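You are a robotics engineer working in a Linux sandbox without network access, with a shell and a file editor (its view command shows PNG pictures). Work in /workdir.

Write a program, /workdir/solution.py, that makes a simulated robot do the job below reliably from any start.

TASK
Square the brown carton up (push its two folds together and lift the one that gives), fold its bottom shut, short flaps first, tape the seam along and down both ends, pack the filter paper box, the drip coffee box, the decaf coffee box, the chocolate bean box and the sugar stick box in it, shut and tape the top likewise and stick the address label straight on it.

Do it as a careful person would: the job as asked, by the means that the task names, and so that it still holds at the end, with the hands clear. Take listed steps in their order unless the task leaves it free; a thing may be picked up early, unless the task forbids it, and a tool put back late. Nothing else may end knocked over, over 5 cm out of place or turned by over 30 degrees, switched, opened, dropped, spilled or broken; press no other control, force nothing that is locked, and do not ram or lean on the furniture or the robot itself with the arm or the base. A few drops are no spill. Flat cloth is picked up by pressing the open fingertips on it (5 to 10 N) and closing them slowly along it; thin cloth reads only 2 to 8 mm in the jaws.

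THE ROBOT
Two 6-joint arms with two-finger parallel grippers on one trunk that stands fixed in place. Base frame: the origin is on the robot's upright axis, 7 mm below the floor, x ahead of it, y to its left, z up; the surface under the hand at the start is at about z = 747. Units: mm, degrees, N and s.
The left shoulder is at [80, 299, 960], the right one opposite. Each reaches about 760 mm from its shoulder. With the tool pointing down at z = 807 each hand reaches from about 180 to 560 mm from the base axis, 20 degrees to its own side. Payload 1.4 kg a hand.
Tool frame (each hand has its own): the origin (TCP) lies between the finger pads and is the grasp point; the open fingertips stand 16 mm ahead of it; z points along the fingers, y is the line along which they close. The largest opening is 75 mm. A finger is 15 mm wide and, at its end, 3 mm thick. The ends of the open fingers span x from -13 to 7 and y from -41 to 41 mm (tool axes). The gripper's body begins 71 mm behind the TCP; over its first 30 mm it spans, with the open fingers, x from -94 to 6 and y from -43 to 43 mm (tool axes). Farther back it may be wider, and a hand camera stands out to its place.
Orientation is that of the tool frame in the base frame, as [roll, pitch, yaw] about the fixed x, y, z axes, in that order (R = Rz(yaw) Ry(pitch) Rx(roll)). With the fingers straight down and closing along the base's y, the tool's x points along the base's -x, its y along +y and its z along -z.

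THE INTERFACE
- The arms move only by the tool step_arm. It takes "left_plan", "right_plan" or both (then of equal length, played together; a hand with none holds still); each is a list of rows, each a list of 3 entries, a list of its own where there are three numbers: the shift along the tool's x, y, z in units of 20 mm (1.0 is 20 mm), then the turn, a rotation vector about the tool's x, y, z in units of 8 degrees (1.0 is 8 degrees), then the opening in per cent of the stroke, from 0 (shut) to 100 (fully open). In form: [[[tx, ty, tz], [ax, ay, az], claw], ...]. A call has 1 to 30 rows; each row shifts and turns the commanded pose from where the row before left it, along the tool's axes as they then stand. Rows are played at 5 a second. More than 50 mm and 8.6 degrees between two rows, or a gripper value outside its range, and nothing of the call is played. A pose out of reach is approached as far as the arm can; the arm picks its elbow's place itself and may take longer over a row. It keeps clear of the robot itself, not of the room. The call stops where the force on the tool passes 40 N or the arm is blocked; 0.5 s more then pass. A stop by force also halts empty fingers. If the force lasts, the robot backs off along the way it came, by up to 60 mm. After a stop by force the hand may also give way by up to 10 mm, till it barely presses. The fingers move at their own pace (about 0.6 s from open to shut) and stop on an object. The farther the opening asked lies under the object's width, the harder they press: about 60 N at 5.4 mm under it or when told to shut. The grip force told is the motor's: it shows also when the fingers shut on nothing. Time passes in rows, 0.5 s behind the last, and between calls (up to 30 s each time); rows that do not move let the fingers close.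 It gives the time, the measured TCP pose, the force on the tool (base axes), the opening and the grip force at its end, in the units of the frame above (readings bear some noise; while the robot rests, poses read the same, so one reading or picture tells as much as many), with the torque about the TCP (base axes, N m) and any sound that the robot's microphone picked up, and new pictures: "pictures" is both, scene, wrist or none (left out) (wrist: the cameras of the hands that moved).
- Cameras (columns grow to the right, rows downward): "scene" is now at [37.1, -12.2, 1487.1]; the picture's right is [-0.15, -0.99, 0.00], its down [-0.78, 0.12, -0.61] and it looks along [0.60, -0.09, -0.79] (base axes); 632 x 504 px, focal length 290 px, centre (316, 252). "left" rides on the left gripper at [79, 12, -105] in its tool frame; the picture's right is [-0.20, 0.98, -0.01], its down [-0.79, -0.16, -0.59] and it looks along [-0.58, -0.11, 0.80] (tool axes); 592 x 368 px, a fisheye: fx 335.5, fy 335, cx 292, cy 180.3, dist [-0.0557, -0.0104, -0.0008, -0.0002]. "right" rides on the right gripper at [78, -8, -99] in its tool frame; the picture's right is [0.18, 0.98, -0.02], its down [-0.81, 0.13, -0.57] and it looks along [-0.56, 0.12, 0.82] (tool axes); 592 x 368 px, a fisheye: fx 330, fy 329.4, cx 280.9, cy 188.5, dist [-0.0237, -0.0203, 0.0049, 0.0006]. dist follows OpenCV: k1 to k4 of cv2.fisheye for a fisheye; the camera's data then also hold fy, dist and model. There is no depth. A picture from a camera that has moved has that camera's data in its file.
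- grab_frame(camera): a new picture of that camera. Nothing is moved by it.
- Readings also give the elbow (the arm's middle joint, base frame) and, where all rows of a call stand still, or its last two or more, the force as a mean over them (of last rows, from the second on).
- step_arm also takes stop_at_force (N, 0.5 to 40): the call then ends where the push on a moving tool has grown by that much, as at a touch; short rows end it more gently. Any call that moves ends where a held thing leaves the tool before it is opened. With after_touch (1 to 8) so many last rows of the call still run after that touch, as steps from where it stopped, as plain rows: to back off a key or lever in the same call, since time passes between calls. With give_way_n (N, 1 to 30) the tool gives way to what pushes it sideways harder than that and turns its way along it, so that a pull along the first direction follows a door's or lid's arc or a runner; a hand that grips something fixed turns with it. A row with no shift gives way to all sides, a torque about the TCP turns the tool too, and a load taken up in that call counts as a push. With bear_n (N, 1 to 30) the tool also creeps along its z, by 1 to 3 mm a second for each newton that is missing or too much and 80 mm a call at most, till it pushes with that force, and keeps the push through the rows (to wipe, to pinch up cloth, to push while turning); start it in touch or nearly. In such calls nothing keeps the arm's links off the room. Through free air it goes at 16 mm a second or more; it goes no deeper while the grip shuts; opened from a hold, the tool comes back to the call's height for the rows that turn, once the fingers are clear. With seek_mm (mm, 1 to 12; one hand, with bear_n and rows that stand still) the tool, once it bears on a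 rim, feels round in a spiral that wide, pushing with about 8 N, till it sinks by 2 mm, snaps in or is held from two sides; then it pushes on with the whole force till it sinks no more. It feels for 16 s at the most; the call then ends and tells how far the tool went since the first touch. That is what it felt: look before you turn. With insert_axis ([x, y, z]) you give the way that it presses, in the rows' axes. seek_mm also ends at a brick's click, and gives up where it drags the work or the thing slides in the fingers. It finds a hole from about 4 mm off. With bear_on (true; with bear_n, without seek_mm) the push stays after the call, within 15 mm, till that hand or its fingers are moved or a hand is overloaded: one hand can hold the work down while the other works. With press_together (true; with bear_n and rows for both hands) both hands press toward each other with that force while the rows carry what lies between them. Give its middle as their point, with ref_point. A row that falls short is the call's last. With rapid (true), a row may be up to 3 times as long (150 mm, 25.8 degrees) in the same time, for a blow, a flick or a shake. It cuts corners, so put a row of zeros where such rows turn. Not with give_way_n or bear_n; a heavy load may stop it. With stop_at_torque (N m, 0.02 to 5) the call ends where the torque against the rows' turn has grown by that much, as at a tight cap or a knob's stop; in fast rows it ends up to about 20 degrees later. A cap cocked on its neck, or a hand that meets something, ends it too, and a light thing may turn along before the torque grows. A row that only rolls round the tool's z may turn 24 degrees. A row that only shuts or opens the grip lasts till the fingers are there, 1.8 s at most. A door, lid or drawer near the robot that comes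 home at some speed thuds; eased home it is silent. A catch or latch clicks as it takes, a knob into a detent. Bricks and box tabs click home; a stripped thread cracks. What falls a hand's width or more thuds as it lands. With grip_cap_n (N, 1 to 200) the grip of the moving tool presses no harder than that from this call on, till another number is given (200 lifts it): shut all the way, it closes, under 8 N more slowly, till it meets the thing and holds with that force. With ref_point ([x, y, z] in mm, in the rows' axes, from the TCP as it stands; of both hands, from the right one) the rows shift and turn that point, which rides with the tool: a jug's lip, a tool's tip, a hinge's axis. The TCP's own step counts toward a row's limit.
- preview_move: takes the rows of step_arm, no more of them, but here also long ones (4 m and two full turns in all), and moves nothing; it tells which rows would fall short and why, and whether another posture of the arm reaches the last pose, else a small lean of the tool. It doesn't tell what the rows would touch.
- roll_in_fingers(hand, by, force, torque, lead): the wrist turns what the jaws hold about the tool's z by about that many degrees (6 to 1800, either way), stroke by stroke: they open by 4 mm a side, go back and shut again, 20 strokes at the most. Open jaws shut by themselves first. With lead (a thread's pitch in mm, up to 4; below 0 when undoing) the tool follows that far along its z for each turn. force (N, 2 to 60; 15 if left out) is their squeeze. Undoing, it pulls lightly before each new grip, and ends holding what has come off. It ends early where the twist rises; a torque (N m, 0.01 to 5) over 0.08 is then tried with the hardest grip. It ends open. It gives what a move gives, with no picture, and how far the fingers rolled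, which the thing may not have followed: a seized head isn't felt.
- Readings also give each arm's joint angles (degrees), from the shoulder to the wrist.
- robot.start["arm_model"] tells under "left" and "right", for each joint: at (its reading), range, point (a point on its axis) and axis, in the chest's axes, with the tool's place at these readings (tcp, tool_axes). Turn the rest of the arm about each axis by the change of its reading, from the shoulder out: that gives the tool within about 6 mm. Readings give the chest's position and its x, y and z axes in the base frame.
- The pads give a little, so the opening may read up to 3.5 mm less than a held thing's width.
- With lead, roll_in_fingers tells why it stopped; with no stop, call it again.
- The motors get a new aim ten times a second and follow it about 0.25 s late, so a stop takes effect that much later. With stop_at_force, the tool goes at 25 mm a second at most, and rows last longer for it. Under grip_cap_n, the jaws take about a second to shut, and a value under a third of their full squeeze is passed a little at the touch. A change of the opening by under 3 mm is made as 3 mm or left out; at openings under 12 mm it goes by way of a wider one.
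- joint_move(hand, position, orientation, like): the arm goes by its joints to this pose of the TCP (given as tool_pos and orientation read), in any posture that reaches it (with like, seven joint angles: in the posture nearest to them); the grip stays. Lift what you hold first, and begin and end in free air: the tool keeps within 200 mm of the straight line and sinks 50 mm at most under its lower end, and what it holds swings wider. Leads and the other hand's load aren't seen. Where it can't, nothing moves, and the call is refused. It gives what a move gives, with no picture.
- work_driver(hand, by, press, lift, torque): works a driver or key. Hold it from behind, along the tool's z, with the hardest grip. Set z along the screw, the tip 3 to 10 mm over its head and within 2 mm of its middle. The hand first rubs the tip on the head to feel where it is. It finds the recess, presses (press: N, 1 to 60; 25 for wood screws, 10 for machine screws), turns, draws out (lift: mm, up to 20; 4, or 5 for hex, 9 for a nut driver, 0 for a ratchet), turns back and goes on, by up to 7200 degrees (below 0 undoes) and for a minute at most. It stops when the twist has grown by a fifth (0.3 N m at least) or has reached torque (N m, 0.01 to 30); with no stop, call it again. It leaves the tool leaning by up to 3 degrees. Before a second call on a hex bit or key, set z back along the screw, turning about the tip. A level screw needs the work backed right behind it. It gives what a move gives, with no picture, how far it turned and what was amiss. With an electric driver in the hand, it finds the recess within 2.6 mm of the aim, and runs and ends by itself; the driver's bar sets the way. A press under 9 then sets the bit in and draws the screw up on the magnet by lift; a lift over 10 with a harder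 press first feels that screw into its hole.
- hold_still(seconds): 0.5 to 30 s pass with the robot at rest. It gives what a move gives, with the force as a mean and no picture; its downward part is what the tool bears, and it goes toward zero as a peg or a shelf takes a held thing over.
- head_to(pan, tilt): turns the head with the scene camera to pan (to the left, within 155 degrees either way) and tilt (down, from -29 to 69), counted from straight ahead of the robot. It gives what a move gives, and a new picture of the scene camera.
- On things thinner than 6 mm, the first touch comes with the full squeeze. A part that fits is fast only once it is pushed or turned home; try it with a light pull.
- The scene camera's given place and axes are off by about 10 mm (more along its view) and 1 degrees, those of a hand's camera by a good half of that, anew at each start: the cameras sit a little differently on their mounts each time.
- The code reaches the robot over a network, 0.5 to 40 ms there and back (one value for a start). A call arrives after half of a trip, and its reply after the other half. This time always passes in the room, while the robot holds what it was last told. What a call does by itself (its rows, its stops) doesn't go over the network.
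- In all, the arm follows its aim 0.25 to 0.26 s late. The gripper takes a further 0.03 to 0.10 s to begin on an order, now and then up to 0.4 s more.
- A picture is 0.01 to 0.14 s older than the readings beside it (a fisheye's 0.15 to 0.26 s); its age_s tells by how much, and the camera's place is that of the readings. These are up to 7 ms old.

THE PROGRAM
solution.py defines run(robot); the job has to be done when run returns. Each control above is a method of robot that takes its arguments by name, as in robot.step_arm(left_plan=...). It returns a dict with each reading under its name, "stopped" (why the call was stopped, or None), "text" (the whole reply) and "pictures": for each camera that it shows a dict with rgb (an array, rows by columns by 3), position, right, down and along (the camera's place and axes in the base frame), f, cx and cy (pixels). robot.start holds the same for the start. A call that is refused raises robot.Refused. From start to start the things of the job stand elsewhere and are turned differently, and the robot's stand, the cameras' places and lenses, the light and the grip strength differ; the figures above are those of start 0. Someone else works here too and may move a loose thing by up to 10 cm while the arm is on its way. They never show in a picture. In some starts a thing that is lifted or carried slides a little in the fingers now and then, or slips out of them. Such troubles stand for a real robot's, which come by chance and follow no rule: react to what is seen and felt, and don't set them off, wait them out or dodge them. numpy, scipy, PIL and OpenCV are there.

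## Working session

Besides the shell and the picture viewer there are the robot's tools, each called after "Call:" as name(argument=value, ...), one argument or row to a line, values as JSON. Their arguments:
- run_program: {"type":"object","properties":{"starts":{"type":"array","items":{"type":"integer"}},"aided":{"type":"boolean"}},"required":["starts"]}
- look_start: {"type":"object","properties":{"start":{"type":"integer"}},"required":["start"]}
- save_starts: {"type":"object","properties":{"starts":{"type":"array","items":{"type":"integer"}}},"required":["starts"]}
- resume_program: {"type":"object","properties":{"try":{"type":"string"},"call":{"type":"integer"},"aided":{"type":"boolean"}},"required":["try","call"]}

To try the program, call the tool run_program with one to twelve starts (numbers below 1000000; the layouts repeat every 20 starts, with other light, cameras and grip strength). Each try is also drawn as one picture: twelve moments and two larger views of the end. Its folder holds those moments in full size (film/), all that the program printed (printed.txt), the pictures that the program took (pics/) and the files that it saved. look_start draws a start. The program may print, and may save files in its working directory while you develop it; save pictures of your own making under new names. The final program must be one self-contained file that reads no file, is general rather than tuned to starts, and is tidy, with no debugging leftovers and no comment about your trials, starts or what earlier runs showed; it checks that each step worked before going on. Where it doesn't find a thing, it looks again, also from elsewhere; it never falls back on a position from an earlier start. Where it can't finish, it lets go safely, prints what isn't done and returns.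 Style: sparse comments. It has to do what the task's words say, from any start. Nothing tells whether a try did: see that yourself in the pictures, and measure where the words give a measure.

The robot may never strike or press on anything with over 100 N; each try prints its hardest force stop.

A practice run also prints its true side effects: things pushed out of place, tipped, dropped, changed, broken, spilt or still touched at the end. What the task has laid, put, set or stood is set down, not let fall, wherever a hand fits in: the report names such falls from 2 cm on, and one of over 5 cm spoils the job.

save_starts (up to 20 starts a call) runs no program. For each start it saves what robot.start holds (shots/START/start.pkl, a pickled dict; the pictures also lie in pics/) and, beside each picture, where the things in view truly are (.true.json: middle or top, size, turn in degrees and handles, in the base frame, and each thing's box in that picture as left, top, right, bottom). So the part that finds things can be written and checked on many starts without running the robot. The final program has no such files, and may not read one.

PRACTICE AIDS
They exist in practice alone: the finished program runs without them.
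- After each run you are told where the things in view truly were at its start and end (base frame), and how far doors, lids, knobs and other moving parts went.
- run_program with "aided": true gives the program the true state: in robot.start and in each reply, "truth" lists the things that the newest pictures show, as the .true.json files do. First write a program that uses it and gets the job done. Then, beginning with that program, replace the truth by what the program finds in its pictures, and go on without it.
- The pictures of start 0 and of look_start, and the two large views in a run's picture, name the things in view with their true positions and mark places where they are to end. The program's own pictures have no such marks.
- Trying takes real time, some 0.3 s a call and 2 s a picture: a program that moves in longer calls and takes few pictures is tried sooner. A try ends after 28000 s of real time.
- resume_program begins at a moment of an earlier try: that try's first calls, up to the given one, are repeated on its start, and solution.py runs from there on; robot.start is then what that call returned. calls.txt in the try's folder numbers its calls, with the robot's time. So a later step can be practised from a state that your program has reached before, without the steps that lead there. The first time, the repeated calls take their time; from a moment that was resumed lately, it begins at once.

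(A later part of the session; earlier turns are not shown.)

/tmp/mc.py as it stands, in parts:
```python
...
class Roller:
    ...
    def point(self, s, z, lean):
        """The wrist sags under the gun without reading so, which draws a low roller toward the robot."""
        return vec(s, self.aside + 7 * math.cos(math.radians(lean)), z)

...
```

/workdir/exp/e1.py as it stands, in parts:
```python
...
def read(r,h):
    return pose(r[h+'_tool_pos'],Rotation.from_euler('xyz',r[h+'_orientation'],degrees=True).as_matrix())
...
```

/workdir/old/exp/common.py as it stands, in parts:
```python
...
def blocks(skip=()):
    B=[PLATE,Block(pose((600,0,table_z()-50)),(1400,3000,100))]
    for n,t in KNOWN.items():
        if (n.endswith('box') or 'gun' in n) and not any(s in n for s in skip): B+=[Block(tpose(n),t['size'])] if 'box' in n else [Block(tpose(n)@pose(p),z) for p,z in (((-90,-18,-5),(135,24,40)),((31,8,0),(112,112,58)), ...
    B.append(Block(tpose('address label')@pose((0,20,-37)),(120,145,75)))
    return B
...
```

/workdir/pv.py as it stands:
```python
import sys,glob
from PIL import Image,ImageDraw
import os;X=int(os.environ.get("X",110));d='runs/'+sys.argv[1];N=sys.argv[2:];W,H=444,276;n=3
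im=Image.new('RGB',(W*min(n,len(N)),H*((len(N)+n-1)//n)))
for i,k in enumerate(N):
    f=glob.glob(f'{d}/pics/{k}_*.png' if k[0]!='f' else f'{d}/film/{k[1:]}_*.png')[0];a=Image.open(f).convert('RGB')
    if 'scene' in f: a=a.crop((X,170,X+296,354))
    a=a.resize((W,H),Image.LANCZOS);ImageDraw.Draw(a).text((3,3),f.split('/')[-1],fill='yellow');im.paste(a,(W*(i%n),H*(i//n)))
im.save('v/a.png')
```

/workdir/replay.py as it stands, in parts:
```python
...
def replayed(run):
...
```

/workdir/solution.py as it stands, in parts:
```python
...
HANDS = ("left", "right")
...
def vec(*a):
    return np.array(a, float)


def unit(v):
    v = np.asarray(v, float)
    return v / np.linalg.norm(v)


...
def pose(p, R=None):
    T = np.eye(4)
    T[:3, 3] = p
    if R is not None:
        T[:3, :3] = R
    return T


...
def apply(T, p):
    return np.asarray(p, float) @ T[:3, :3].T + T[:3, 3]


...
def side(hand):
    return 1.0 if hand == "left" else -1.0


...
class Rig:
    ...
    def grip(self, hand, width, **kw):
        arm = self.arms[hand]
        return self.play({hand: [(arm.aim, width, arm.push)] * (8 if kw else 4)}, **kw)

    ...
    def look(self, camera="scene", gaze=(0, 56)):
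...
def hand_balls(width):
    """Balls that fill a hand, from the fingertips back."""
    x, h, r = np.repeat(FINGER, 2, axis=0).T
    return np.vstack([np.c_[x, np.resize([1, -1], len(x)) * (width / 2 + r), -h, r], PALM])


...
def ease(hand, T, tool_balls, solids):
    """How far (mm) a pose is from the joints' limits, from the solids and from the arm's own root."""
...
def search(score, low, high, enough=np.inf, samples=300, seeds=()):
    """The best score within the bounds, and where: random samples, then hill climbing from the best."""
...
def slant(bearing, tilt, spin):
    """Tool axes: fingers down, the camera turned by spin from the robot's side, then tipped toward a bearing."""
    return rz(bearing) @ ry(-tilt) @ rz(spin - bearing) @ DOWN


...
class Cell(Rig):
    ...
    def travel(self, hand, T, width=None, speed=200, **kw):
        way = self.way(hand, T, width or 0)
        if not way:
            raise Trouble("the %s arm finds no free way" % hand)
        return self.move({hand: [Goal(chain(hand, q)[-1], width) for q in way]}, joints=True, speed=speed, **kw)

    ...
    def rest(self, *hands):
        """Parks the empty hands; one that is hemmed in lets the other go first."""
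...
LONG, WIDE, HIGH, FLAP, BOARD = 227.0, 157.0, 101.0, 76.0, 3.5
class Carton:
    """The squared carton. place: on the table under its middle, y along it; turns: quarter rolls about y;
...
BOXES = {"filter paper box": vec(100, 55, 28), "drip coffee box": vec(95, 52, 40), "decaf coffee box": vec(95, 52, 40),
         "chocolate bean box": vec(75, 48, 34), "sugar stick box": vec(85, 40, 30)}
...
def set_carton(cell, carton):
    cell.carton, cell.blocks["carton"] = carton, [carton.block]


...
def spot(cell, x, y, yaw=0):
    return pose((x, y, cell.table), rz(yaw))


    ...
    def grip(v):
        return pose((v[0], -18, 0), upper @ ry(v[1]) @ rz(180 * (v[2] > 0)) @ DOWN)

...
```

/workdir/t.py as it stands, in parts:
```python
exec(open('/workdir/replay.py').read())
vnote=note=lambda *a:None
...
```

```bash
cd /workdir && sed -i 's/(15,75)/(32,62)/' /tmp/lab.py && python3 /tmp/lab.py | grep "^906"; cat > exp/look_ends.txt <<'E'
    for h in HANDS:
        wall = apply(cell.carton.place, (0, side(h) * LONG / 2, 50))
        balls, solids, mount = hand_balls(75), cell.solids(), cell.arms[h].mount

        def posed(v):
            return pose(wall + vec(v[0], side(h) * v[1], v[2]), slant(-90 * side(h) + v[3], v[4], v[5]))

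        def score(v):
            C = posed(v) @ mount
            sight = unit(wall - C[:3, 3])
            aim = math.degrees(math.acos(sight @ C[:3, :3] @ unit(vec(0, -0.2, 1))))
            square = math.degrees(math.acos(-side(h) * sight[1]))
            return 3 * min(ease(h, posed(v), balls, solids) - 30, 0) - aim - square / 2 - np.linalg.norm(wall - C[:3, 3]) / 30

        value, v = search(score, (-80, 40, 10, -40, 30, -180), (40, 200, 200, 40, 110, 180))
        cell.travel(h, posed(v), 75)
        cell.grip(h, 75)
        cell.look(h)
        cell.rest(h)
E
cat old/solution_117.py exp/look_ends.txt > solution.py; python3 lint.py solution.py all
cat > /tmp/ins.py <<'E'
exec(open('/workdir/replay.py').read())
import textwrap
cell=replayed('114_start894')
for n in BOXES: del cell.blocks[n]
set_carton(cell,Carton(spot(cell,483,100,-3),3,[[90,90],[90,90]]));cell.rest();cell.look=lambda h:print(h,round(value),v.round())
exec(textwrap.dedent(open('/workdir/exp/look_ends.txt').read()))
E
python3 /tmp/ins.py | tail -4
```

```text
906 label -1.4 carton 0.0 diff -1.4
unused ['run']
unused local run {'value'}
left -8 [ -1.  55.  22.   1.  60. -81.]
right -12 [-10.  56.  32.   2.  51.  79.]
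```

Call:
run_program(
  starts=[912,913,914,915,916,917,918,919],
)

```text
start 912: the program ran to its end; ended at 1567 s after 780 calls; force stops 0; side effects: none; picture: runs/118_start912/film.png
truly, at the start (base frame, mm): brown carton middle [280.0, 79.0, 744.0], turned -79.0 degrees; filter paper box middle [360.0, 432.0, 757.0], turned 28.0 degrees; brown carton inside top [236.0, 70.0, 821.0], turned -79.0 degrees; drip coffee box middle [377.0, 313.0, 763.0], turned -94.0 degrees; decaf coffee box middle [478.0, 166.0, 763.0], turned 111.0 degrees; chocolate bean box middle [286.0, 245.0, 760.0], turned -6.0 degrees; sugar stick box middle [580.0, 259.0, 758.0], turned -60.0 degrees; address label middle [305.0, -480.0, 818.0], turned -111.0 degrees; brown carton back wall middle [310.0, -68.0, 754.0], turned to 178.0 degrees (shut 90.0, open 0.0); brown carton back bottom flap middle [223.0, -86.0, 754.0], turned to 0.0 degrees (shut 90.0, open 0.0); brown carton back top flap middle [397.0, -51.0, 754.0], turned to 0.0 degrees (shut 90.0, open 0.0); brown carton front bottom flap middle [193.0, 61.0, 744.0], turned to 0.0 degrees (shut 90.0, open 0.0); brown carton left wall middle [273.0, 113.0, 751.0], turned to 2.0 degrees (shut 90.0, open 0.0); brown carton left bottom flap middle [190.0, 96.0, 751.0], turned to 0.0 degrees (shut 90.0, open 0.0); brown carton front top flap middle [367.0, 96.0, 744.0], turned to 0.0 degrees (shut 90.0, open 0.0); brown carton left top flap middle [356.0, 130.0, 751.0], turned to 0.0 degrees (shut 90.0, open 0.0)
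truly, at the end (base frame, mm): brown carton middle [565.0, 100.0, 795.0], turned -94.0 degrees; address label middle [461.0, 100.0, 848.0], turned -4.0 degrees; label feeder middle [336.0, -492.0, 780.0], turned -111.0 degrees; red tape gun middle [385.0, -292.0, 772.0], turned -13.0 degrees; slate coaster middle [361.0, 719.0, 747.0], turned -28.0 degrees; roast sample tin middle [292.0, -781.0, 774.0], turned -94.0 degrees; riser knob middle [382.0, -782.0, 752.0], turned -94.0 degrees; brown carton left wall middle [495.0, 218.0, 795.0], turned to 91.1 degrees (shut 90.0, open 0.0); brown carton left top flap middle [492.0, 179.0, 842.0], turned to 89.9 degrees (shut 90.0, open 0.0); roast sample tin middle [287.0, -856.0, 774.0], turned -94.0 degrees
truly, parts that move: brown carton back wall turns from 90 (shut) to 0 (open) degrees: 178 at the start, 45 to 178 on the way, 88.9 at the end; brown carton back bottom flap turns from 90 (shut) to 0 (open) degrees: 0 at the start, -1.4 to 90.8 on the way, 90 at the end; brown carton back top flap turns from 90 (shut) to 0 (open) degrees: 0 at the start, -0.1 to 90.3 on the way, 90.3 at the end; brown carton front bottom flap turns from 90 (shut) to 0 (open) degrees: 0 at the start, -4.1 to 90.7 on the way, 90 at the end; brown carton left wall turns from 90 (shut) to 0 (open) degrees: 2 at the start, 2 to 110.7 on the way, 91.1 at the end; brown carton left bottom flap turns from 90 (shut) to 0 (open) degrees: 0 at the start, 0 to 166.4 on the way, 89.9 at the end; brown carton front top flap turns from 90 (shut) to 0 (open) degrees: 0 at the start, -0.7 to 90.3 on the way, 90.2 at the end; brown carton left top flap turns from 90 (shut) to 0 (open) degrees: 0 at the start, 0 to 111.4 on the way, 89.9 at the end
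The carton is packed, taped and labelled.

start 913: the program ran to its end; ended at 1669 s after 839 calls; force stops 0; side effects: none; picture: runs/118_start913/film.png
truly, at the start (base frame, mm): brown carton middle [428.0, 175.0, 748.0], turned -72.0 degrees; filter paper box middle [425.0, 499.0, 760.0], turned -152.0 degrees; brown carton inside top [385.0, 161.0, 824.0], turned -72.0 degrees; drip coffee box middle [292.0, 434.0, 766.0], turned -10.0 degrees; decaf coffee box middle [433.0, 380.0, 766.0], turned 36.0 degrees; chocolate bean box middle [568.0, 323.0, 763.0], turned 143.0 degrees; sugar stick box middle [235.0, 265.0, 761.0], turned 68.0 degrees; address label middle [380.0, -372.0, 821.0], turned -72.0 degrees; brown carton back bottom flap middle [390.0, 5.0, 757.0], turned to 0.0 degrees (shut 90.0, open 0.0); brown carton front bottom flap middle [343.0, 148.0, 748.0], turned to 0.0 degrees (shut 90.0, open 0.0); brown carton left bottom flap middle [336.0, 182.0, 754.0], turned to 0.0 degrees (shut 90.0, open 0.0); brown carton back wall middle [474.0, 33.0, 757.0], turned to 178.0 degrees (shut 90.0, open 0.0); brown carton left wall middle [417.0, 208.0, 754.0], turned to 2.0 degrees (shut 90.0, open 0.0); slate coaster middle [364.0, 815.0, 750.0], turned -13.0 degrees; red tape gun middle [466.0, -186.0, 775.0], turned 15.0 degrees; brown carton back top flap middle [559.0, 60.0, 757.0], turned to 0.0 degrees (shut 90.0, open 0.0)
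truly, at the end (base frame, mm): brown carton middle [560.0, 101.0, 798.0], turned -96.0 degrees; address label middle [458.0, 105.0, 851.0], turned -5.0 degrees; label feeder middle [412.0, -362.0, 783.0], turned -72.0 degrees; roast sample tin middle [416.0, -670.0, 777.0], turned -86.0 degrees; roast sample tin middle [421.0, -745.0, 777.0], turned -86.0 degrees; riser knob middle [506.0, -660.0, 755.0], turned -86.0 degrees; brown carton left wall middle [495.0, 221.0, 798.0], turned to 91.0 degrees (shut 90.0, open 0.0); brown carton left top flap middle [490.0, 183.0, 845.0], turned to 90.0 degrees (shut 90.0, open 0.0); slate coaster middle [364.0, 815.0, 750.0], turned -13.0 degrees
truly, parts that move: brown carton back bottom flap turns from 90 (shut) to 0 (open) degrees: 0 at the start, -1.5 to 90.6 on the way, 90 at the end; brown carton front bottom flap turns from 90 (shut) to 0 (open) degrees: 0 at the start, -4.8 to 90.6 on the way, 90 at the end; brown carton left bottom flap turns from 90 (shut) to 0 (open) degrees: 0 at the start, 0 to 164.6 on the way, 89.9 at the end; brown carton back wall turns from 90 (shut) to 0 (open) degrees: 178 at the start, 45 to 178 on the way, 89 at the end; brown carton left wall turns from 90 (shut) to 0 (open) degrees: 2 at the start, 2 to 135 on the way, 91 at the end; brown carton back top flap turns from 90 (shut) to 0 (open) degrees: 0 at the start, -1.4 to 90.3 on the way, 90.3 at the end; brown carton front top flap turns from 90 (shut) to 0 (open) degrees: 0 at the start, -0.3 to 90.3 on the way, 90.2 at the end; brown carton left top flap turns from 90 (shut) to 0 (open) degrees: 0 at the start, 0 to 111.2 on the way, 90 at the end
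Trouble: the filter paper box is not where it was.
Trouble: stopped in row 5 (right hand): the held thing left the tool; the commanded pose is now the measured one.
The carton is packed, taped and labelled.

start 914: the program ran to its end; ended at 1016 s after 491 calls; force stops 0; side effects: filter paper box was let fall 5 cm into its place; picture: runs/118_start914/film.png
truly, at the start (base frame, mm): filter paper box middle [623.0, 397.0, 747.0], turned -27.0 degrees; brown carton inside top [477.0, 124.0, 811.0], turned -91.0 degrees; drip coffee box middle [528.0, 298.0, 753.0], turned -19.0 degrees; decaf coffee box middle [510.0, 453.0, 753.0], turned -164.0 degrees; chocolate bean box middle [700.0, 189.0, 750.0], turned 25.0 degrees; sugar stick box middle [405.0, 401.0, 748.0], turned 147.0 degrees; address label middle [482.0, -361.0, 808.0], turned -91.0 degrees; brown carton back bottom flap middle [431.0, -25.0, 744.0], turned to 0.0 degrees (shut 90.0, open 0.0); brown carton front bottom flap middle [433.0, 125.0, 735.0], turned to 0.0 degrees (shut 90.0, open 0.0); brown carton back wall middle [519.0, -26.0, 744.0], turned to 178.0 degrees (shut 90.0, open 0.0); brown carton left bottom flap middle [438.0, 160.0, 741.0], turned to 0.0 degrees (shut 90.0, open 0.0); brown carton left wall middle [523.0, 159.0, 741.0], turned to 2.0 degrees (shut 90.0, open 0.0); brown carton back top flap middle [608.0, -28.0, 744.0], turned to 0.0 degrees (shut 90.0, open 0.0); red tape gun middle [553.0, -222.0, 762.0], turned 9.0 degrees; brown carton front top flap middle [611.0, 122.0, 735.0], turned to 0.0 degrees (shut 90.0, open 0.0); brown carton left top flap middle [608.0, 157.0, 741.0], turned to 0.0 degrees (shut 90.0, open 0.0)
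truly, at the end (base frame, mm): brown carton middle [537.0, 128.0, 785.0], turned -93.0 degrees; filter paper box middle [614.0, 432.0, 766.0], turned -29.0 degrees; drip coffee box middle [433.0, 520.0, 753.0], turned 27.0 degrees; decaf coffee box middle [510.0, 453.0, 753.0], turned -163.0 degrees; chocolate bean box middle [515.0, 365.0, 750.0], turned 29.0 degrees; sugar stick box middle [405.0, 401.0, 748.0], turned 147.0 degrees; address label middle [482.0, -361.0, 808.0], turned -91.0 degrees; brown carton left top flap middle [466.0, 245.0, 870.0], turned to 1.5 degrees (shut 90.0, open 0.0); label feeder middle [515.0, -361.0, 770.0], turned -91.0 degrees; roast sample tin middle [473.0, -700.0, 764.0], turned -91.0 degrees; brown carton back top flap middle [385.0, 141.0, 874.0], turned to 0.9 degrees (shut 90.0, open 0.0); brown carton left wall middle [466.0, 246.0, 785.0], turned to 92.4 degrees (shut 90.0, open 0.0); brown carton back wall middle [384.0, 141.0, 785.0], turned to 87.6 degrees (shut 90.0, open 0.0)
truly, parts that move: brown carton back bottom flap turns from 90 (shut) to 0 (open) degrees: 0 at the start, -1.5 to 90.6 on the way, 90.5 at the end; brown carton front bottom flap turns from 90 (shut) to 0 (open) degrees: 0 at the start, -1.6 to 90.6 on the way, 90.6 at the end; brown carton back wall turns from 90 (shut) to 0 (open) degrees: 178 at the start, 45 to 178 on the way, 87.6 at the end; brown carton left bottom flap turns from 90 (shut) to 0 (open) degrees: 0 at the start, 0 to 167.9 on the way, 97.7 at the end; brown carton left wall turns from 90 (shut) to 0 (open) degrees: 2 at the start, 2 to 135 on the way, 92.4 at the end; brown carton back top flap turns from 90 (shut) to 0 (open) degrees: 0 at the start, 0 to 1.4 on the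 way, 0.9 at the end; brown carton front top flap turns from 90 (shut) to 0 (open) degrees: 0 at the start, -0.4 to 1.2 on the way, -0 at the end; brown carton left top flap turns from 90 (shut) to 0 (open) degrees: 0 at the start, 0 to 1.7 on the way, 1.5 at the end
Trouble: stopped in row 5 (left hand): the held thing left the tool; the commanded pose is now the measured one.
Trouble: the filter paper box is not where it was.
Trouble: the filter paper box is not where it was.
Trouble: the filter paper box is not where it was.
Trouble: the filter paper box is not where it was.
Trouble: the filter paper box is not where it was.
Trouble: the filter paper box is not where it was.
Trouble: the filter paper box is not where it was.
Trouble: the filter paper box is not where it was.
Not done: pack the boxes, fold the top, tape the top, stick the label on.

start 915: the program ran to its end; ended at 1673 s after 816 calls; force stops 0; side effects: none; picture: runs/118_start915/film.png
truly, at the start (base frame, mm): brown carton middle [404.0, 87.0, 744.0], turned -77.0 degrees; filter paper box middle [512.0, 451.0, 756.0], turned -61.0 degrees; brown carton inside top [360.0, 77.0, 821.0], turned -77.0 degrees; drip coffee box middle [732.0, 356.0, 762.0], turned -79.0 degrees; decaf coffee box middle [548.0, 263.0, 762.0], turned 20.0 degrees; chocolate bean box middle [644.0, 258.0, 759.0], turned 92.0 degrees; sugar stick box middle [351.0, 238.0, 757.0], turned 174.0 degrees; address label middle [441.0, -405.0, 818.0], turned -101.0 degrees; brown carton back bottom flap middle [351.0, -79.0, 753.0], turned to 0.0 degrees (shut 90.0, open 0.0); brown carton front bottom flap middle [317.0, 67.0, 744.0], turned to 0.0 degrees (shut 90.0, open 0.0); brown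 carton left bottom flap middle [313.0, 102.0, 751.0], turned to 0.0 degrees (shut 90.0, open 0.0); brown carton back wall middle [438.0, -59.0, 753.0], turned to 178.0 degrees (shut 90.0, open 0.0); brown carton left wall middle [396.0, 121.0, 751.0], turned to 2.0 degrees (shut 90.0, open 0.0); brown carton left top flap middle [479.0, 140.0, 751.0], turned to 0.0 degrees (shut 90.0, open 0.0); brown carton back top flap middle [524.0, -39.0, 753.0], turned to 0.0 degrees (shut 90.0, open 0.0); brown carton front top flap middle [490.0, 107.0, 744.0], turned to 0.0 degrees (shut 90.0, open 0.0)
truly, at the end (base frame, mm): brown carton middle [569.0, 96.0, 795.0], turned -94.0 degrees; address label middle [463.0, 98.0, 847.0], turned -4.0 degrees; label feeder middle [474.0, -412.0, 780.0], turned -101.0 degrees; roast sample tin middle [452.0, -718.0, 773.0], turned -90.0 degrees; brown carton left wall middle [499.0, 214.0, 795.0], turned to 91.2 degrees (shut 90.0, open 0.0); brown carton left top flap middle [496.0, 176.0, 842.0], turned to 90.0 degrees (shut 90.0, open 0.0); roast sample tin middle [452.0, -793.0, 773.0], turned -90.0 degrees
truly, parts that move: brown carton back bottom flap turns from 90 (shut) to 0 (open) degrees: 0 at the start, -1.5 to 90.7 on the way, 90 at the end; brown carton front bottom flap turns from 90 (shut) to 0 (open) degrees: 0 at the start, -3.6 to 90.6 on the way, 90 at the end; brown carton left bottom flap turns from 90 (shut) to 0 (open) degrees: 0 at the start, 0 to 166.4 on the way, 89.7 at the end; brown carton back wall turns from 90 (shut) to 0 (open) degrees: 178 at the start, 45 to 178 on the way, 88.8 at the end; brown carton left wall turns from 90 (shut) to 0 (open) degrees: 2 at the start, 2 to 135 on the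 way, 91.2 at the end; brown carton left top flap turns from 90 (shut) to 0 (open) degrees: 0 at the start, 0 to 110.1 on the way, 90 at the end; brown carton back top flap turns from 90 (shut) to 0 (open) degrees: 0 at the start, 0 to 90.3 on the way, 90.3 at the end; brown carton front top flap turns from 90 (shut) to 0 (open) degrees: 0 at the start, -0.3 to 90.3 on the way, 90.2 at the end
Trouble: the sugar stick box is not where it was.
The carton is packed, taped and labelled.

start 916: the program ran to its end; ended at 1673 s after 818 calls; force stops 0; side effects: none; picture: runs/118_start916/film.png
truly, at the start (base frame, mm): brown carton middle [514.0, 74.0, 734.0], turned -101.0 degrees; filter paper box middle [467.0, 251.0, 746.0], turned -142.0 degrees; brown carton inside top [470.0, 82.0, 811.0], turned -101.0 degrees; drip coffee box middle [695.0, 85.0, 752.0], turned -82.0 degrees; decaf coffee box middle [611.0, 336.0, 752.0], turned 14.0 degrees; chocolate bean box middle [472.0, 468.0, 749.0], turned -146.0 degrees; sugar stick box middle [672.0, 237.0, 747.0], turned 14.0 degrees; address label middle [592.0, -440.0, 807.0], turned -75.0 degrees; brown carton back bottom flap middle [399.0, -57.0, 743.0], turned to 0.0 degrees (shut 90.0, open 0.0); brown carton right bottom flap middle [396.0, -93.0, 737.0], turned to -0.0 degrees (shut 90.0, open 0.0); brown carton front bottom flap middle [426.0, 90.0, 734.0], turned to 0.0 degrees (shut 90.0, open 0.0); brown carton back wall middle [486.0, -74.0, 743.0], turned to 178.0 degrees (shut 90.0, open 0.0); brown carton left bottom flap middle [436.0, 124.0, 741.0], turned to 0.0 degrees (shut 90.0, open 0.0); brown carton left wall middle [520.0, 108.0, 741.0], turned to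 2.0 degrees (shut 90.0, open 0.0); brown carton back top flap middle [573.0, -90.0, 743.0], turned to 0.0 degrees (shut 90.0, open 0.0); red tape gun middle [492.0, -253.0, 761.0], turned -7.0 degrees
truly, at the end (base frame, mm): brown carton middle [566.0, 100.0, 785.0], turned -93.0 degrees; address label middle [461.0, 101.0, 837.0], turned -3.0 degrees; roast sample tin middle [471.0, -737.0, 763.0], turned -90.0 degrees; red tape gun middle [502.0, -252.0, 761.0], turned -4.0 degrees
truly, parts that move: brown carton back bottom flap turns from 90 (shut) to 0 (open) degrees: 0 at the start, -1.5 to 90.8 on the way, 90 at the end; brown carton right bottom flap turns from 90 (shut) to 0 (open) degrees: -0 at the start, -0 to 168.7 on the way, 89.8 at the end; brown carton front bottom flap turns from 90 (shut) to 0 (open) degrees: 0 at the start, -4.4 to 90.7 on the way, 90 at the end; brown carton back wall turns from 90 (shut) to 0 (open) degrees: 178 at the start, 45 to 178 on the way, 88.9 at the end; brown carton left bottom flap turns from 90 (shut) to 0 (open) degrees: 0 at the start, 0 to 165.7 on the way, 89.9 at the end; brown carton left wall turns from 90 (shut) to 0 (open) degrees: 2 at the start, 2 to 135 on the way, 91.1 at the end; brown carton back top flap turns from 90 (shut) to 0 (open) degrees: 0 at the start, -0.3 to 90.3 on the way, 90.3 at the end; brown carton left top flap turns from 90 (shut) to 0 (open) degrees: 0 at the start, 0 to 111.3 on the way, 89.9 at the end
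The carton is packed, taped and labelled.

start 917: the program ran to its end; ended at 1692 s after 813 calls; force stops 0; side effects: none; picture: runs/118_start917/film.png
truly, at the start (base frame, mm): brown carton middle [359.0, 160.0, 735.0], turned -91.0 degrees; filter paper box middle [316.0, 493.0, 747.0], turned -42.0 degrees; brown carton inside top [314.0, 160.0, 811.0], turned -91.0 degrees; drip coffee box middle [563.0, 357.0, 753.0], turned -92.0 degrees; decaf coffee box middle [559.0, 493.0, 753.0], turned -62.0 degrees; chocolate bean box middle [406.0, 351.0, 750.0], turned 61.0 degrees; sugar stick box middle [265.0, 384.0, 748.0], turned 64.0 degrees; address label middle [473.0, -351.0, 808.0], turned -102.0 degrees; brown carton back bottom flap middle [269.0, 11.0, 744.0], turned to 0.0 degrees (shut 90.0, open 0.0); brown carton back wall middle [358.0, 10.0, 744.0], turned to 178.0 degrees (shut 90.0, open 0.0); brown carton front bottom flap middle [270.0, 160.0, 735.0], turned to 0.0 degrees (shut 90.0, open 0.0); brown carton left bottom flap middle [274.0, 196.0, 741.0], turned to 0.0 degrees (shut 90.0, open 0.0); brown carton back top flap middle [446.0, 9.0, 744.0], turned to 0.0 degrees (shut 90.0, open 0.0); brown carton left wall middle [359.0, 195.0, 741.0], turned to 2.0 degrees (shut 90.0, open 0.0); brown carton front top flap middle [448.0, 159.0, 735.0], turned to 0.0 degrees (shut 90.0, open 0.0); brown carton left top flap middle [444.0, 194.0, 741.0], turned to 0.0 degrees (shut 90.0, open 0.0)
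truly, at the end (base frame, mm): brown carton middle [569.0, 100.0, 785.0], turned -93.0 degrees; address label middle [463.0, 100.0, 838.0], turned -2.0 degrees; roast sample tin middle [384.0, -679.0, 764.0], turned -89.0 degrees; label feeder middle [505.0, -358.0, 770.0], turned -102.0 degrees; roast sample tin middle [386.0, -754.0, 764.0], turned -89.0 degrees; riser knob middle [474.0, -673.0, 742.0], turned -89.0 degrees; riser knob middle [475.0, -726.0, 742.0], turned -89.0 degrees; riser post middle [559.0, -678.0, 794.0], turned -89.0 degrees; brown carton left wall middle [497.0, 216.0, 785.0], turned to 91.1 degrees (shut 90.0, open 0.0); brown carton left top flap middle [495.0, 178.0, 832.0], turned to 89.9 degrees (shut 90.0, open 0.0)
truly, parts that move: brown carton back bottom flap turns from 90 (shut) to 0 (open) degrees: 0 at the start, -1.4 to 90.9 on the way, 90 at the end; brown carton back wall turns from 90 (shut) to 0 (open) degrees: 178 at the start, 45 to 178 on the way, 88.9 at the end; brown carton front bottom flap turns from 90 (shut) to 0 (open) degrees: 0 at the start, -3.9 to 90.8 on the way, 90 at the end; brown carton left bottom flap turns from 90 (shut) to 0 (open) degrees: 0 at the start, 0 to 165.8 on the way, 89.7 at the end; brown carton back top flap turns from 90 (shut) to 0 (open) degrees: 0 at the start, 0 to 90.3 on the way, 90.2 at the end; brown carton left wall turns from 90 (shut) to 0 (open) degrees: 2 at the start, 2 to 107.7 on the way, 91.1 at the end; brown carton front top flap turns from 90 (shut) to 0 (open) degrees: 0 at the start, 0 to 90.3 on the way, 90.2 at the end; brown carton left top flap turns from 90 (shut) to 0 (open) degrees: 0 at the start, 0 to 110.3 on the way, 89.9 at the end
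Trouble: the carton is not where it was.
The carton is packed, taped and labelled.

start 918: the program ran to its end; ended at 1581 s after 785 calls; force stops 0; side effects: none; picture: runs/118_start918/film.png
truly, at the start (base frame, mm): brown carton middle [433.0, 101.0, 737.0], turned -99.0 degrees; filter paper box middle [270.0, 292.0, 749.0], turned -4.0 degrees; brown carton inside top [389.0, 108.0, 813.0], turned -99.0 degrees; drip coffee box middle [602.0, 326.0, 755.0], turned -34.0 degrees; decaf coffee box middle [404.0, 416.0, 755.0], turned -22.0 degrees; chocolate bean box middle [243.0, 152.0, 752.0], turned -4.0 degrees; sugar stick box middle [464.0, 303.0, 750.0], turned 2.0 degrees; address label middle [332.0, -408.0, 810.0], turned -88.0 degrees; brown carton back bottom flap middle [322.0, -33.0, 746.0], turned to 0.0 degrees (shut 90.0, open 0.0); brown carton back wall middle [409.0, -47.0, 746.0], turned to 178.0 degrees (shut 90.0, open 0.0); brown carton front bottom flap middle [345.0, 115.0, 737.0], turned to 0.0 degrees (shut 90.0, open 0.0); brown carton left bottom flap middle [355.0, 149.0, 743.0], turned to 0.0 degrees (shut 90.0, open 0.0); brown carton back top flap middle [497.0, -61.0, 746.0], turned to 0.0 degrees (shut 90.0, open 0.0); red tape gun middle [346.0, -264.0, 764.0], turned 20.0 degrees; brown carton left wall middle [439.0, 136.0, 743.0], turned to 2.0 degrees (shut 90.0, open 0.0); brown carton front top flap middle [521.0, 87.0, 737.0], turned to 0.0 degrees (shut 90.0, open 0.0)
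truly, at the end (base frame, mm): brown carton middle [565.0, 95.0, 787.0], turned -94.0 degrees; address label middle [462.0, 97.0, 840.0], turned -5.0 degrees; label feeder middle [365.0, -407.0, 772.0], turned -88.0 degrees; roast sample tin middle [332.0, -721.0, 766.0], turned -90.0 degrees; red tape gun middle [363.0, -258.0, 764.0], turned 21.0 degrees; slate coaster middle [295.0, 764.0, 739.0], turned 31.0 degrees; riser knob middle [422.0, -716.0, 744.0], turned -90.0 degrees; roast sample tin middle [332.0, -796.0, 766.0], turned -90.0 degrees; riser post middle [507.0, -723.0, 796.0], turned -90.0 degrees; size sign middle [477.0, 723.0, 770.0], turned -44.0 degrees; riser knob middle [422.0, -769.0, 744.0], turned -90.0 degrees; brown carton left wall middle [495.0, 213.0, 787.0], turned to 91.1 degrees (shut 90.0, open 0.0); brown carton left top flap middle [492.0, 175.0, 834.0], turned to 90.0 degrees (shut 90.0, open 0.0); riser post middle [507.0, -771.0, 796.0], turned -90.0 degrees
truly, parts that move: brown carton back bottom flap turns from 90 (shut) to 0 (open) degrees: 0 at the start, -1.5 to 90.7 on the way, 90 at the end; brown carton back wall turns from 90 (shut) to 0 (open) degrees: 178 at the start, 45 to 178 on the way, 88.9 at the end; brown carton front bottom flap turns from 90 (shut) to 0 (open) degrees: 0 at the start, -4.7 to 90.6 on the way, 90 at the end; brown carton left bottom flap turns from 90 (shut) to 0 (open) degrees: 0 at the start, 0 to 165.5 on the way, 89.9 at the end; brown carton back top flap turns from 90 (shut) to 0 (open) degrees: 0 at the start, 0 to 90.3 on the way, 90.3 at the end; brown carton left wall turns from 90 (shut) to 0 (open) degrees: 2 at the start, 2 to 106.4 on the way, 91.1 at the end; brown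 carton front top flap turns from 90 (shut) to 0 (open) degrees: 0 at the start, 0 to 90.3 on the way, 90.2 at the end; brown carton left top flap turns from 90 (shut) to 0 (open) degrees: 0 at the start, 0 to 110.1 on the way, 90 at the end
Trouble: the sugar stick box is not where it was.
The carton is packed, taped and labelled.

start 919: the program ran to its end; ended at 1645 s after 828 calls; force stops 0; side effects: none; picture: runs/118_start919/film.png
truly, at the start (base frame, mm): brown carton middle [453.0, 51.0, 734.0], turned -79.0 degrees; filter paper box middle [604.0, 338.0, 747.0], turned 106.0 degrees; brown carton inside top [409.0, 42.0, 811.0], turned -79.0 degrees; drip coffee box middle [490.0, 414.0, 753.0], turned -164.0 degrees; decaf coffee box middle [624.0, 152.0, 753.0], turned 144.0 degrees; chocolate bean box middle [452.0, 256.0, 750.0], turned 63.0 degrees; sugar stick box middle [346.0, 280.0, 748.0], turned 2.0 degrees; address label middle [488.0, -471.0, 808.0], turned -81.0 degrees; brown carton front bottom flap middle [366.0, 34.0, 734.0], turned to 0.0 degrees (shut 90.0, open 0.0); brown carton left bottom flap middle [363.0, 69.0, 741.0], turned to 0.0 degrees (shut 90.0, open 0.0); brown carton back bottom flap middle [394.0, -113.0, 743.0], turned to 0.0 degrees (shut 90.0, open 0.0); brown carton left wall middle [447.0, 85.0, 741.0], turned to 2.0 degrees (shut 90.0, open 0.0); brown carton back wall middle [481.0, -96.0, 743.0], turned to 178.0 degrees (shut 90.0, open 0.0); slate coaster middle [328.0, 694.0, 737.0], turned 24.0 degrees; brown carton left top flap middle [530.0, 101.0, 741.0], turned to 0.0 degrees (shut 90.0, open 0.0); brown carton front top flap middle [541.0, 67.0, 734.0], turned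 to 0.0 degrees (shut 90.0, open 0.0)
truly, at the end (base frame, mm): brown carton middle [566.0, 102.0, 785.0], turned -93.0 degrees; address label middle [462.0, 101.0, 837.0], turned -4.0 degrees; slate coaster middle [328.0, 694.0, 737.0], turned 24.0 degrees; label feeder middle [520.0, -465.0, 770.0], turned -81.0 degrees; brown carton left wall middle [495.0, 219.0, 785.0], turned to 91.1 degrees (shut 90.0, open 0.0); brown carton left top flap middle [492.0, 181.0, 832.0], turned to 90.0 degrees (shut 90.0, open 0.0)
truly, parts that move: brown carton front bottom flap turns from 90 (shut) to 0 (open) degrees: 0 at the start, -4.1 to 90.6 on the way, 90 at the end; brown carton left bottom flap turns from 90 (shut) to 0 (open) degrees: 0 at the start, -0.5 to 165.2 on the way, 90 at the end; brown carton back bottom flap turns from 90 (shut) to 0 (open) degrees: 0 at the start, -1.4 to 90.6 on the way, 90 at the end; brown carton left wall turns from 90 (shut) to 0 (open) degrees: 2 at the start, 2 to 135 on the way, 91.1 at the end; brown carton back wall turns from 90 (shut) to 0 (open) degrees: 178 at the start, 45 to 178 on the way, 88.9 at the end; brown carton left top flap turns from 90 (shut) to 0 (open) degrees: 0 at the start, -0.1 to 111.9 on the way, 90 at the end; brown carton front top flap turns from 90 (shut) to 0 (open) degrees: 0 at the start, -0.3 to 90.3 on the way, 90.2 at the end; brown carton back top flap turns from 90 (shut) to 0 (open) degrees: 0 at the start, -0.1 to 90.3 on the way, 90.3 at the end
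Trouble: stopped in row 5 (left hand): the held thing left the tool; the commanded pose is now the measured one.
The carton is packed, taped and labelled.
```

```bash
cd /workdir; python3 - <<'E'
from PIL import Image,ImageDraw
import glob
num=lambda p:int(p.split('/')[-1].split('_')[0])
S=[912,913,915,916,917,918,919];W,H=330,205
im=Image.new('RGB',(W*4,H*4))
for i,s in enumerate(S):
    F=sorted(glob.glob(f'runs/118_start{s}/pics/*.png'),key=num)[-2:]
    for j,f in enumerate(F):
        a=Image.open(f).convert('RGB').resize((W,H),Image.LANCZOS).point(lambda v:255*(v/255)**0.7);ImageDraw.Draw(a).text((3,3),f'{s} '+f.split('_')[-1],fill='yellow');k=2*i+j;im.paste(a,(W*(k%4),H*(k//4)))
im.save('v/b.png')
print([f.split('/')[-1][:-4] for f in sorted(glob.glob('runs/118_start914/pics/*.png'),key=num)][30:])
L=[l.split() for l in open('runs/118_start914/calls.txt')]
print([(a[0],a[1]) for a,b in zip(L,L[1:]) if a[-1]==b[-1]=='joint_move'])
print(';'.join(' '.join((l[0],l[1],l[-1][:4])) for l in L[405:445]))
E
```

```text
['063_right', '066_scene', '067_scene', '068_scene', '069_scene', '070_scene', '071_scene', '076_left', '089_scene', '095_left', '107_scene', '111_scene', '119_scene', '120_scene', '121_scene', '122_scene', '123_scene', '124_scene', '125_scene', '129_scene', '151_scene', '154_scene', '157_scene', '171_scene', '174_scene', '177_scene', '189_scene', '192_scene', '203_scene', '204_scene', '207_scene', '220_scene', '223_scene', '235_scene', '236_scene', '240_scene', '265_scene', '268_scene', '280_scene', '281_scene', '283_right', '295_left', '296_scene', '305_right', '306_scene', '311_scene', '362_right', '363_scene', '371_left', '372_scene', '387_scene', '388_scene', '389_scene', '392_scene', '404_scene', '407_scene', '419_scene', '420_scene', '423_scene', '424_scene',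 '429_left', '439_scene', '440_scene', '445_left', '448_scene', '449_scene', '451_left', '458_left', '461_scene', '462_scene', '467_left', '470_scene', '471_scene', '473_left', '480_left', '483_scene', '484_scene', '489_left', '492_scene', '493_scene', '495_left', '502_left', '505_scene', '506_scene', '509_left', '512_scene', '513_scene', '515_left', '522_left']
[('401', '810.1')]
406 816.9 grab;407 818.6 grab;408 831.9 step;409 832.6 step;410 833.6 step;411 834.3 step;412 834.3 grab;413 838.3 step;414 839.0 join;415 839.0 grab;416 840.8 grab;417 845.8 step;418 845.8 grab;419 848.7 step;420 849.5 join;421 860.5 step;422 861.2 step;423 861.9 step;424 862.6 step;425 862.6 grab;426 866.7 step;427 867.5 join;428 867.5 grab;429 869.2 grab;430 882.2 step;431 882.9 step;432 883.7 step;433 884.4 step;434 884.4 grab;435 888.7 step;436 889.4 join;437 889.4 grab;438 891.1 grab;439 896.0 step;440 896.0 grab;441 899.0 step;442 899.7 join;443 910.4 step;444 911.0 step;445 911.8 step
```

View /workdir/v/b.png

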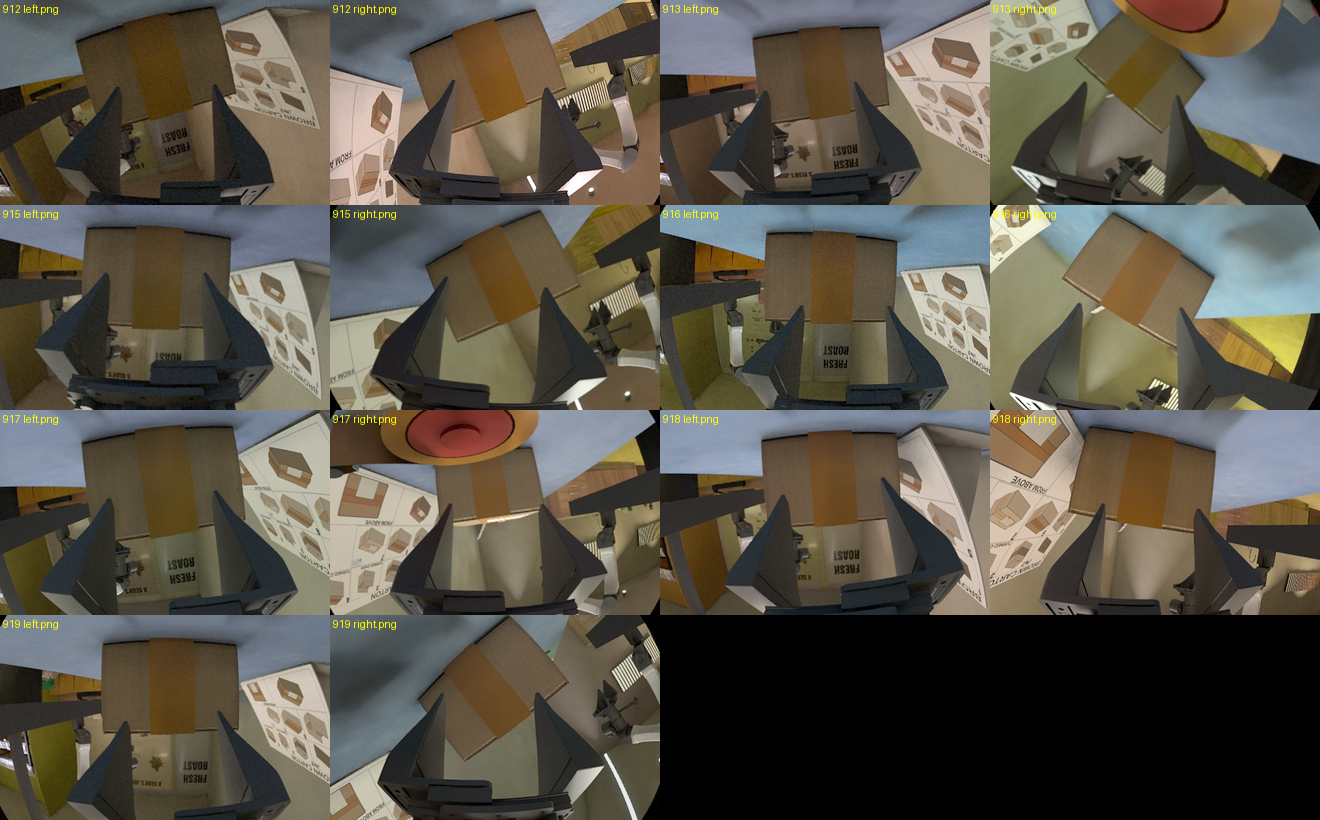

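```bash
cd /workdir && X=70 python3 pv.py 118_start914 424 429 440 445 451 458; sed -n '288,323p;363,398p;415,472p;509,530p' src/see.py
```

```text
def find_box_in(cell, view, name):
    """The box, and how much of it fits for certain."""
    white, known = name == "filter paper box", cell.blocks.get(name, [])
    others = ["gun", "feeder", "sheet"] + [n for n in BOXES if white and n != name] + ["carton"] * (cell.carton is not None)
    taken = view.cover([b.corners() for n in others for b in cell.blocks.get(n, []) if ahead(view, b)], 1) & ~bare(view)
    mask = coloured(view, name) & ~taken & ~hidden(cell, view)
    mask = opened(cv2.morphologyEx(mask.astype(np.uint8), cv2.MORPH_CLOSE, np.ones((3, 3), np.uint8)), 3)
    fits = [(0, None, 0)]
    for outline, middle in patches(cell, view, mask, 25, (35, 190)):
        patch = filled(view, [cv2.convexHull(outline)])
        lit = np.percentile(view.light[patch], 80)
        if lit < (1.3 if white else 0.6):
            continue
        top = filled(view, [cv2.convexHull(np.argwhere(patch & (view.light > 0.75 * lit))[:, ::-1].astype(np.int32))])
        covered = taken | hidden(cell, view, vec(*middle[:2], cell.table + 20), [name]) & ~opened(bare(view), 3).astype(bool)
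        for block in known:
            expected = view.cover([block.corners()])
            shown = expected & ~grown(covered, 1)
            if shown.sum() < 0.85 * expected.sum() and np.sum(shown & patch) > 0.72 * np.sum(shown | patch):
                return block, 1.0
        for size in BOXES[name][WAYS_UP]:
            v, quality, weight = match([(view, weighed(top, covered), lambda v: [lying(cell, v, size).corners()[1::2]]),
                                        (view, 0.5 * weighed(patch, covered | (view.light < 0.55 * lit)),
                                         lambda v: [lying(cell, v, size).corners()])], middle, (25, 25, 90), 30)
            fitted = view.cover([lying(cell, v, size).corners()], 1)
            quality, unseen = quality * np.mean(fitted[patch]), np.mean(covered[fitted | patch])
            vnote('  ', size, round(quality, 2), round(weight / (top.sum() + 0.5 * patch.sum()), 2), round(unseen, 2))
            if quality > 0.4:
                doubt = (size[2] > BOXES[name][2]) * (0.05 + 0.4 * unseen) + 0.3 * (1 - quality)
                fits.append((weight / (top.sum() + 0.5 * patch.sum()) - doubt, lying(cell, v, size), quality - unseen / 2))
    return max(fits, key=lambda fit: fit[0])[1:]


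def lying(cell, v, size):
    return Block(raised(spot(cell, *v), size[2] / 2), size)

def glances(cell):
    """Pictures to search in: as things stand, with the hands out of the way, then from elsewhere."""
    yield cell.look()
    cell.rest()
    for gaze in ((0, 56), (25, 48), (-25, 48)):
        yield cell.look(gaze=gaze)
    if cell.carton and not cell.holding["left"]:
        yield close_look(cell, None, apply(cell.carton.place, (WIDE / 2 + 50, LONG / 2 + 20, 20)))
    for hand in HANDS:
        if not cell.holding[hand]:
            for T in (chain(hand, vec(*q))[-1] for q in (SURVEY[4], SURVEY[-1])):
                if ease(hand, T, hand_balls(STROKE), cell.solids(beside=hand)) > 15:
                    cell.travel(hand, T, STROKE, dwell=2)
                    yield cell.look(hand)
            cell.rest(hand)


def look_for(cell, name, finder, *args):
    for view in glances(cell):
        found = finder(cell, view, *args)
        if found is not None:
            return found
    raise Trouble("the %s is nowhere to be seen" % name)


def alike(expected, found, within=12):
    return found is not None and gap(expected, found)[0] < within and abs(wrap(heading(found) - heading(expected), 180)) < within


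def confirm(cell, name, place, seen_there):
    """The arms may hinder a last look, so a place that a clear look has since borne out is not doubted again."""
    if not seen_there and not alike(place, cell.doubted, 4):
        cell.doubted = place
        raise Trouble("the %s is not where it was" % name)


def box_weights(cell, view, name, box, margin):
    """For a box's whole outline, lit or in shadow, within the margin of its guessed place."""
    inside, around = (view.cover([Block(box.T, box.size + (m, m, 0)).corners()]) for m in (0, margin))
    sheet = view.cover([b.balls(60)[:, :3] for b in cell.blocks.get("sheet", []) if ahead(view, b)], 8)
    own, covered, unsure = coloured(view, name), hidden(cell, view), sheet & (name == "filter paper box")
    if name == "filter paper box":
        own = (np.abs(view.tint) < 0.22 + 0.1 * (view.light > 1.6)) & ((view.tint / view.white[2]).real < 0.15) & ~covered | own & inside
    parts = blobs(opened(own & (inside & ~unsure | around & ~sheet & (cell.inland(ground(cell, view)) > 20)), 3), inside.sum() / 40)
    body, glare = filled(view, parts and [cv2.convexHull(np.vstack(parts))]), inside & (view.light > 1.25)
    return np.select([opened(bare(view), 5) > 0, body, own & inside, covered, glare], [-1, 1, 0.2, 0, 0.05], -0.2)


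def close_look(cell, name, point):
    """A picture from the nearer hand, with nothing between its camera and the point."""
    hand, solids = HANDS[int(point[1] < 0)], cell.solids(name)
    bearing = math.degrees(math.atan2(*(point - foot(hand))[1::-1]))

    def eye(v):
        R = slant(bearing + v[0], v[1], bearing + v[0])
        return pose(point - v[2] * R @ unit(vec(-0.5, 0, 0.87)), R)

    def tool(v):
        return eye(v) @ pose(-cell.arms[hand].mount[:3, 3])

    def score(v):
        sight = solids.room(np.c_[np.linspace(point, eye(v)[:3, 3], 9)[2:], np.zeros(7)])
        return 3 * min(ease(hand, tool(v), hand_balls(STROKE), solids), 25) + min(sight, 45) - abs(v[1] + 10) / 3 - abs(v[2] - 280) / 10

    cell.travel(hand, tool(search(score, (-60, -25, 240), (60, 35, 340), 117, 60, [(0, -10, 280)])[1]), STROKE, dwell=2)
    view = cell.look(hand)
    cell.rest(hand)
    return view


def find_box_closely(cell, far, name, guess):
    views, fits = (close_look(cell, name, guess.T[:3, 3]), far), []
    weights = [share * box_weights(cell, view, name, guess, 120) for view, share in zip(views, (1, 4))]
    for size in BOXES[name][WAYS_UP]:
        v, quality, weight = match([(view, w, lambda v: [lying(cell, v, size).corners()]) for view, w in zip(views, weights)],
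                                   (*guess.T[:2, 3], heading(guess.T)), (70, 70, 100), 200)
        vnote('  ', size, v.round(), round(quality, 2), round(weight))
        fits.append((weight, lying(cell, v, size) if quality > 0.7 else None))
    return max(fits, key=lambda fit: fit[0])[1]


def confirm_box(cell, hand, name):
    """A last look from the hand, which also mends small errors in the box's turn and sideways place."""
    view, box = cell.look(hand), cell.blocks[name][0]
    v, quality, _ = match([(view, box_weights(cell, view, name, box, 50), lambda v: [lying(cell, v, box.size).corners()])],
                          (*box.T[:2, 3], heading(box.T)), (15, 15, 20), 20)
    error = inv(box.T) @ lying(cell, v, box.size).T
    note('  hover', error[:2, 3].round(), round(heading(error)), round(quality, 2))
    there = quality > 0.7 and np.all(np.abs((*error[:2, 3], heading(error))) < (27, 14, 22))
    confirm(cell, name, box.T, there)
    if there:
        box.T = box.T @ pose((0, error[1, 3], 0), error[:3, :3])
    return box.T

def see_boxes(cell):
    missing = [n for n in BOXES if n not in cell.packed][::-1]
    cell.rest()
    for view in glances(cell):
        for name in missing[:]:
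            block, surety = find_box_in(cell, view, name)
            if block and (surety < 0.8 or block.size[2] > BOXES[name][2] or alike(block.T, cell.doubted)):
                note('  close', name[:5], round(surety, 2)); bnote(cell, name, block)
                block = find_box_closely(cell, view, name, block) or surety > 0.65 and block
                bnote(cell, name, block)
                if block and alike(block.T, cell.doubted):
                    cell.doubted = block.T
            if block:
                cell.blocks[name] = [block]
                missing.remove(name)
        if not missing:
            return
    if missing != [cell.lost_over_carton]:
        raise Trouble("the %s is nowhere to be seen" % missing[0])
    cell.packed += missing
```

View /workdir/v/a.png

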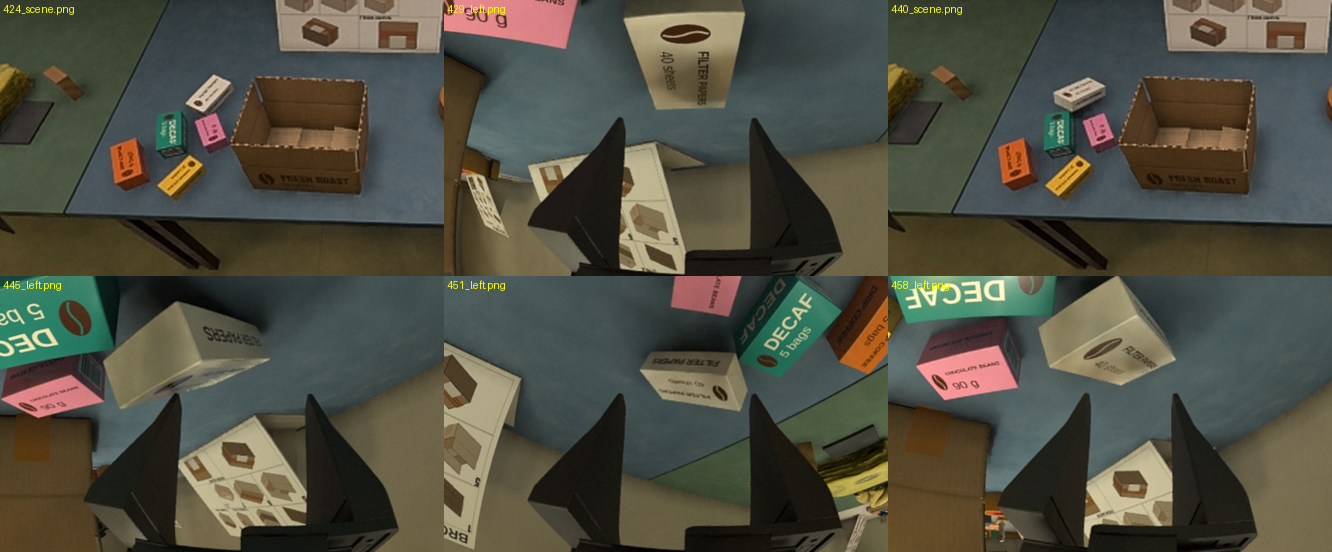

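Call:
save_starts(
  starts=[914],
)

```text
shots/914: start.pkl, pics/000_scene.true.json, pics/000_right.true.json, pics/000_left.true.json
```

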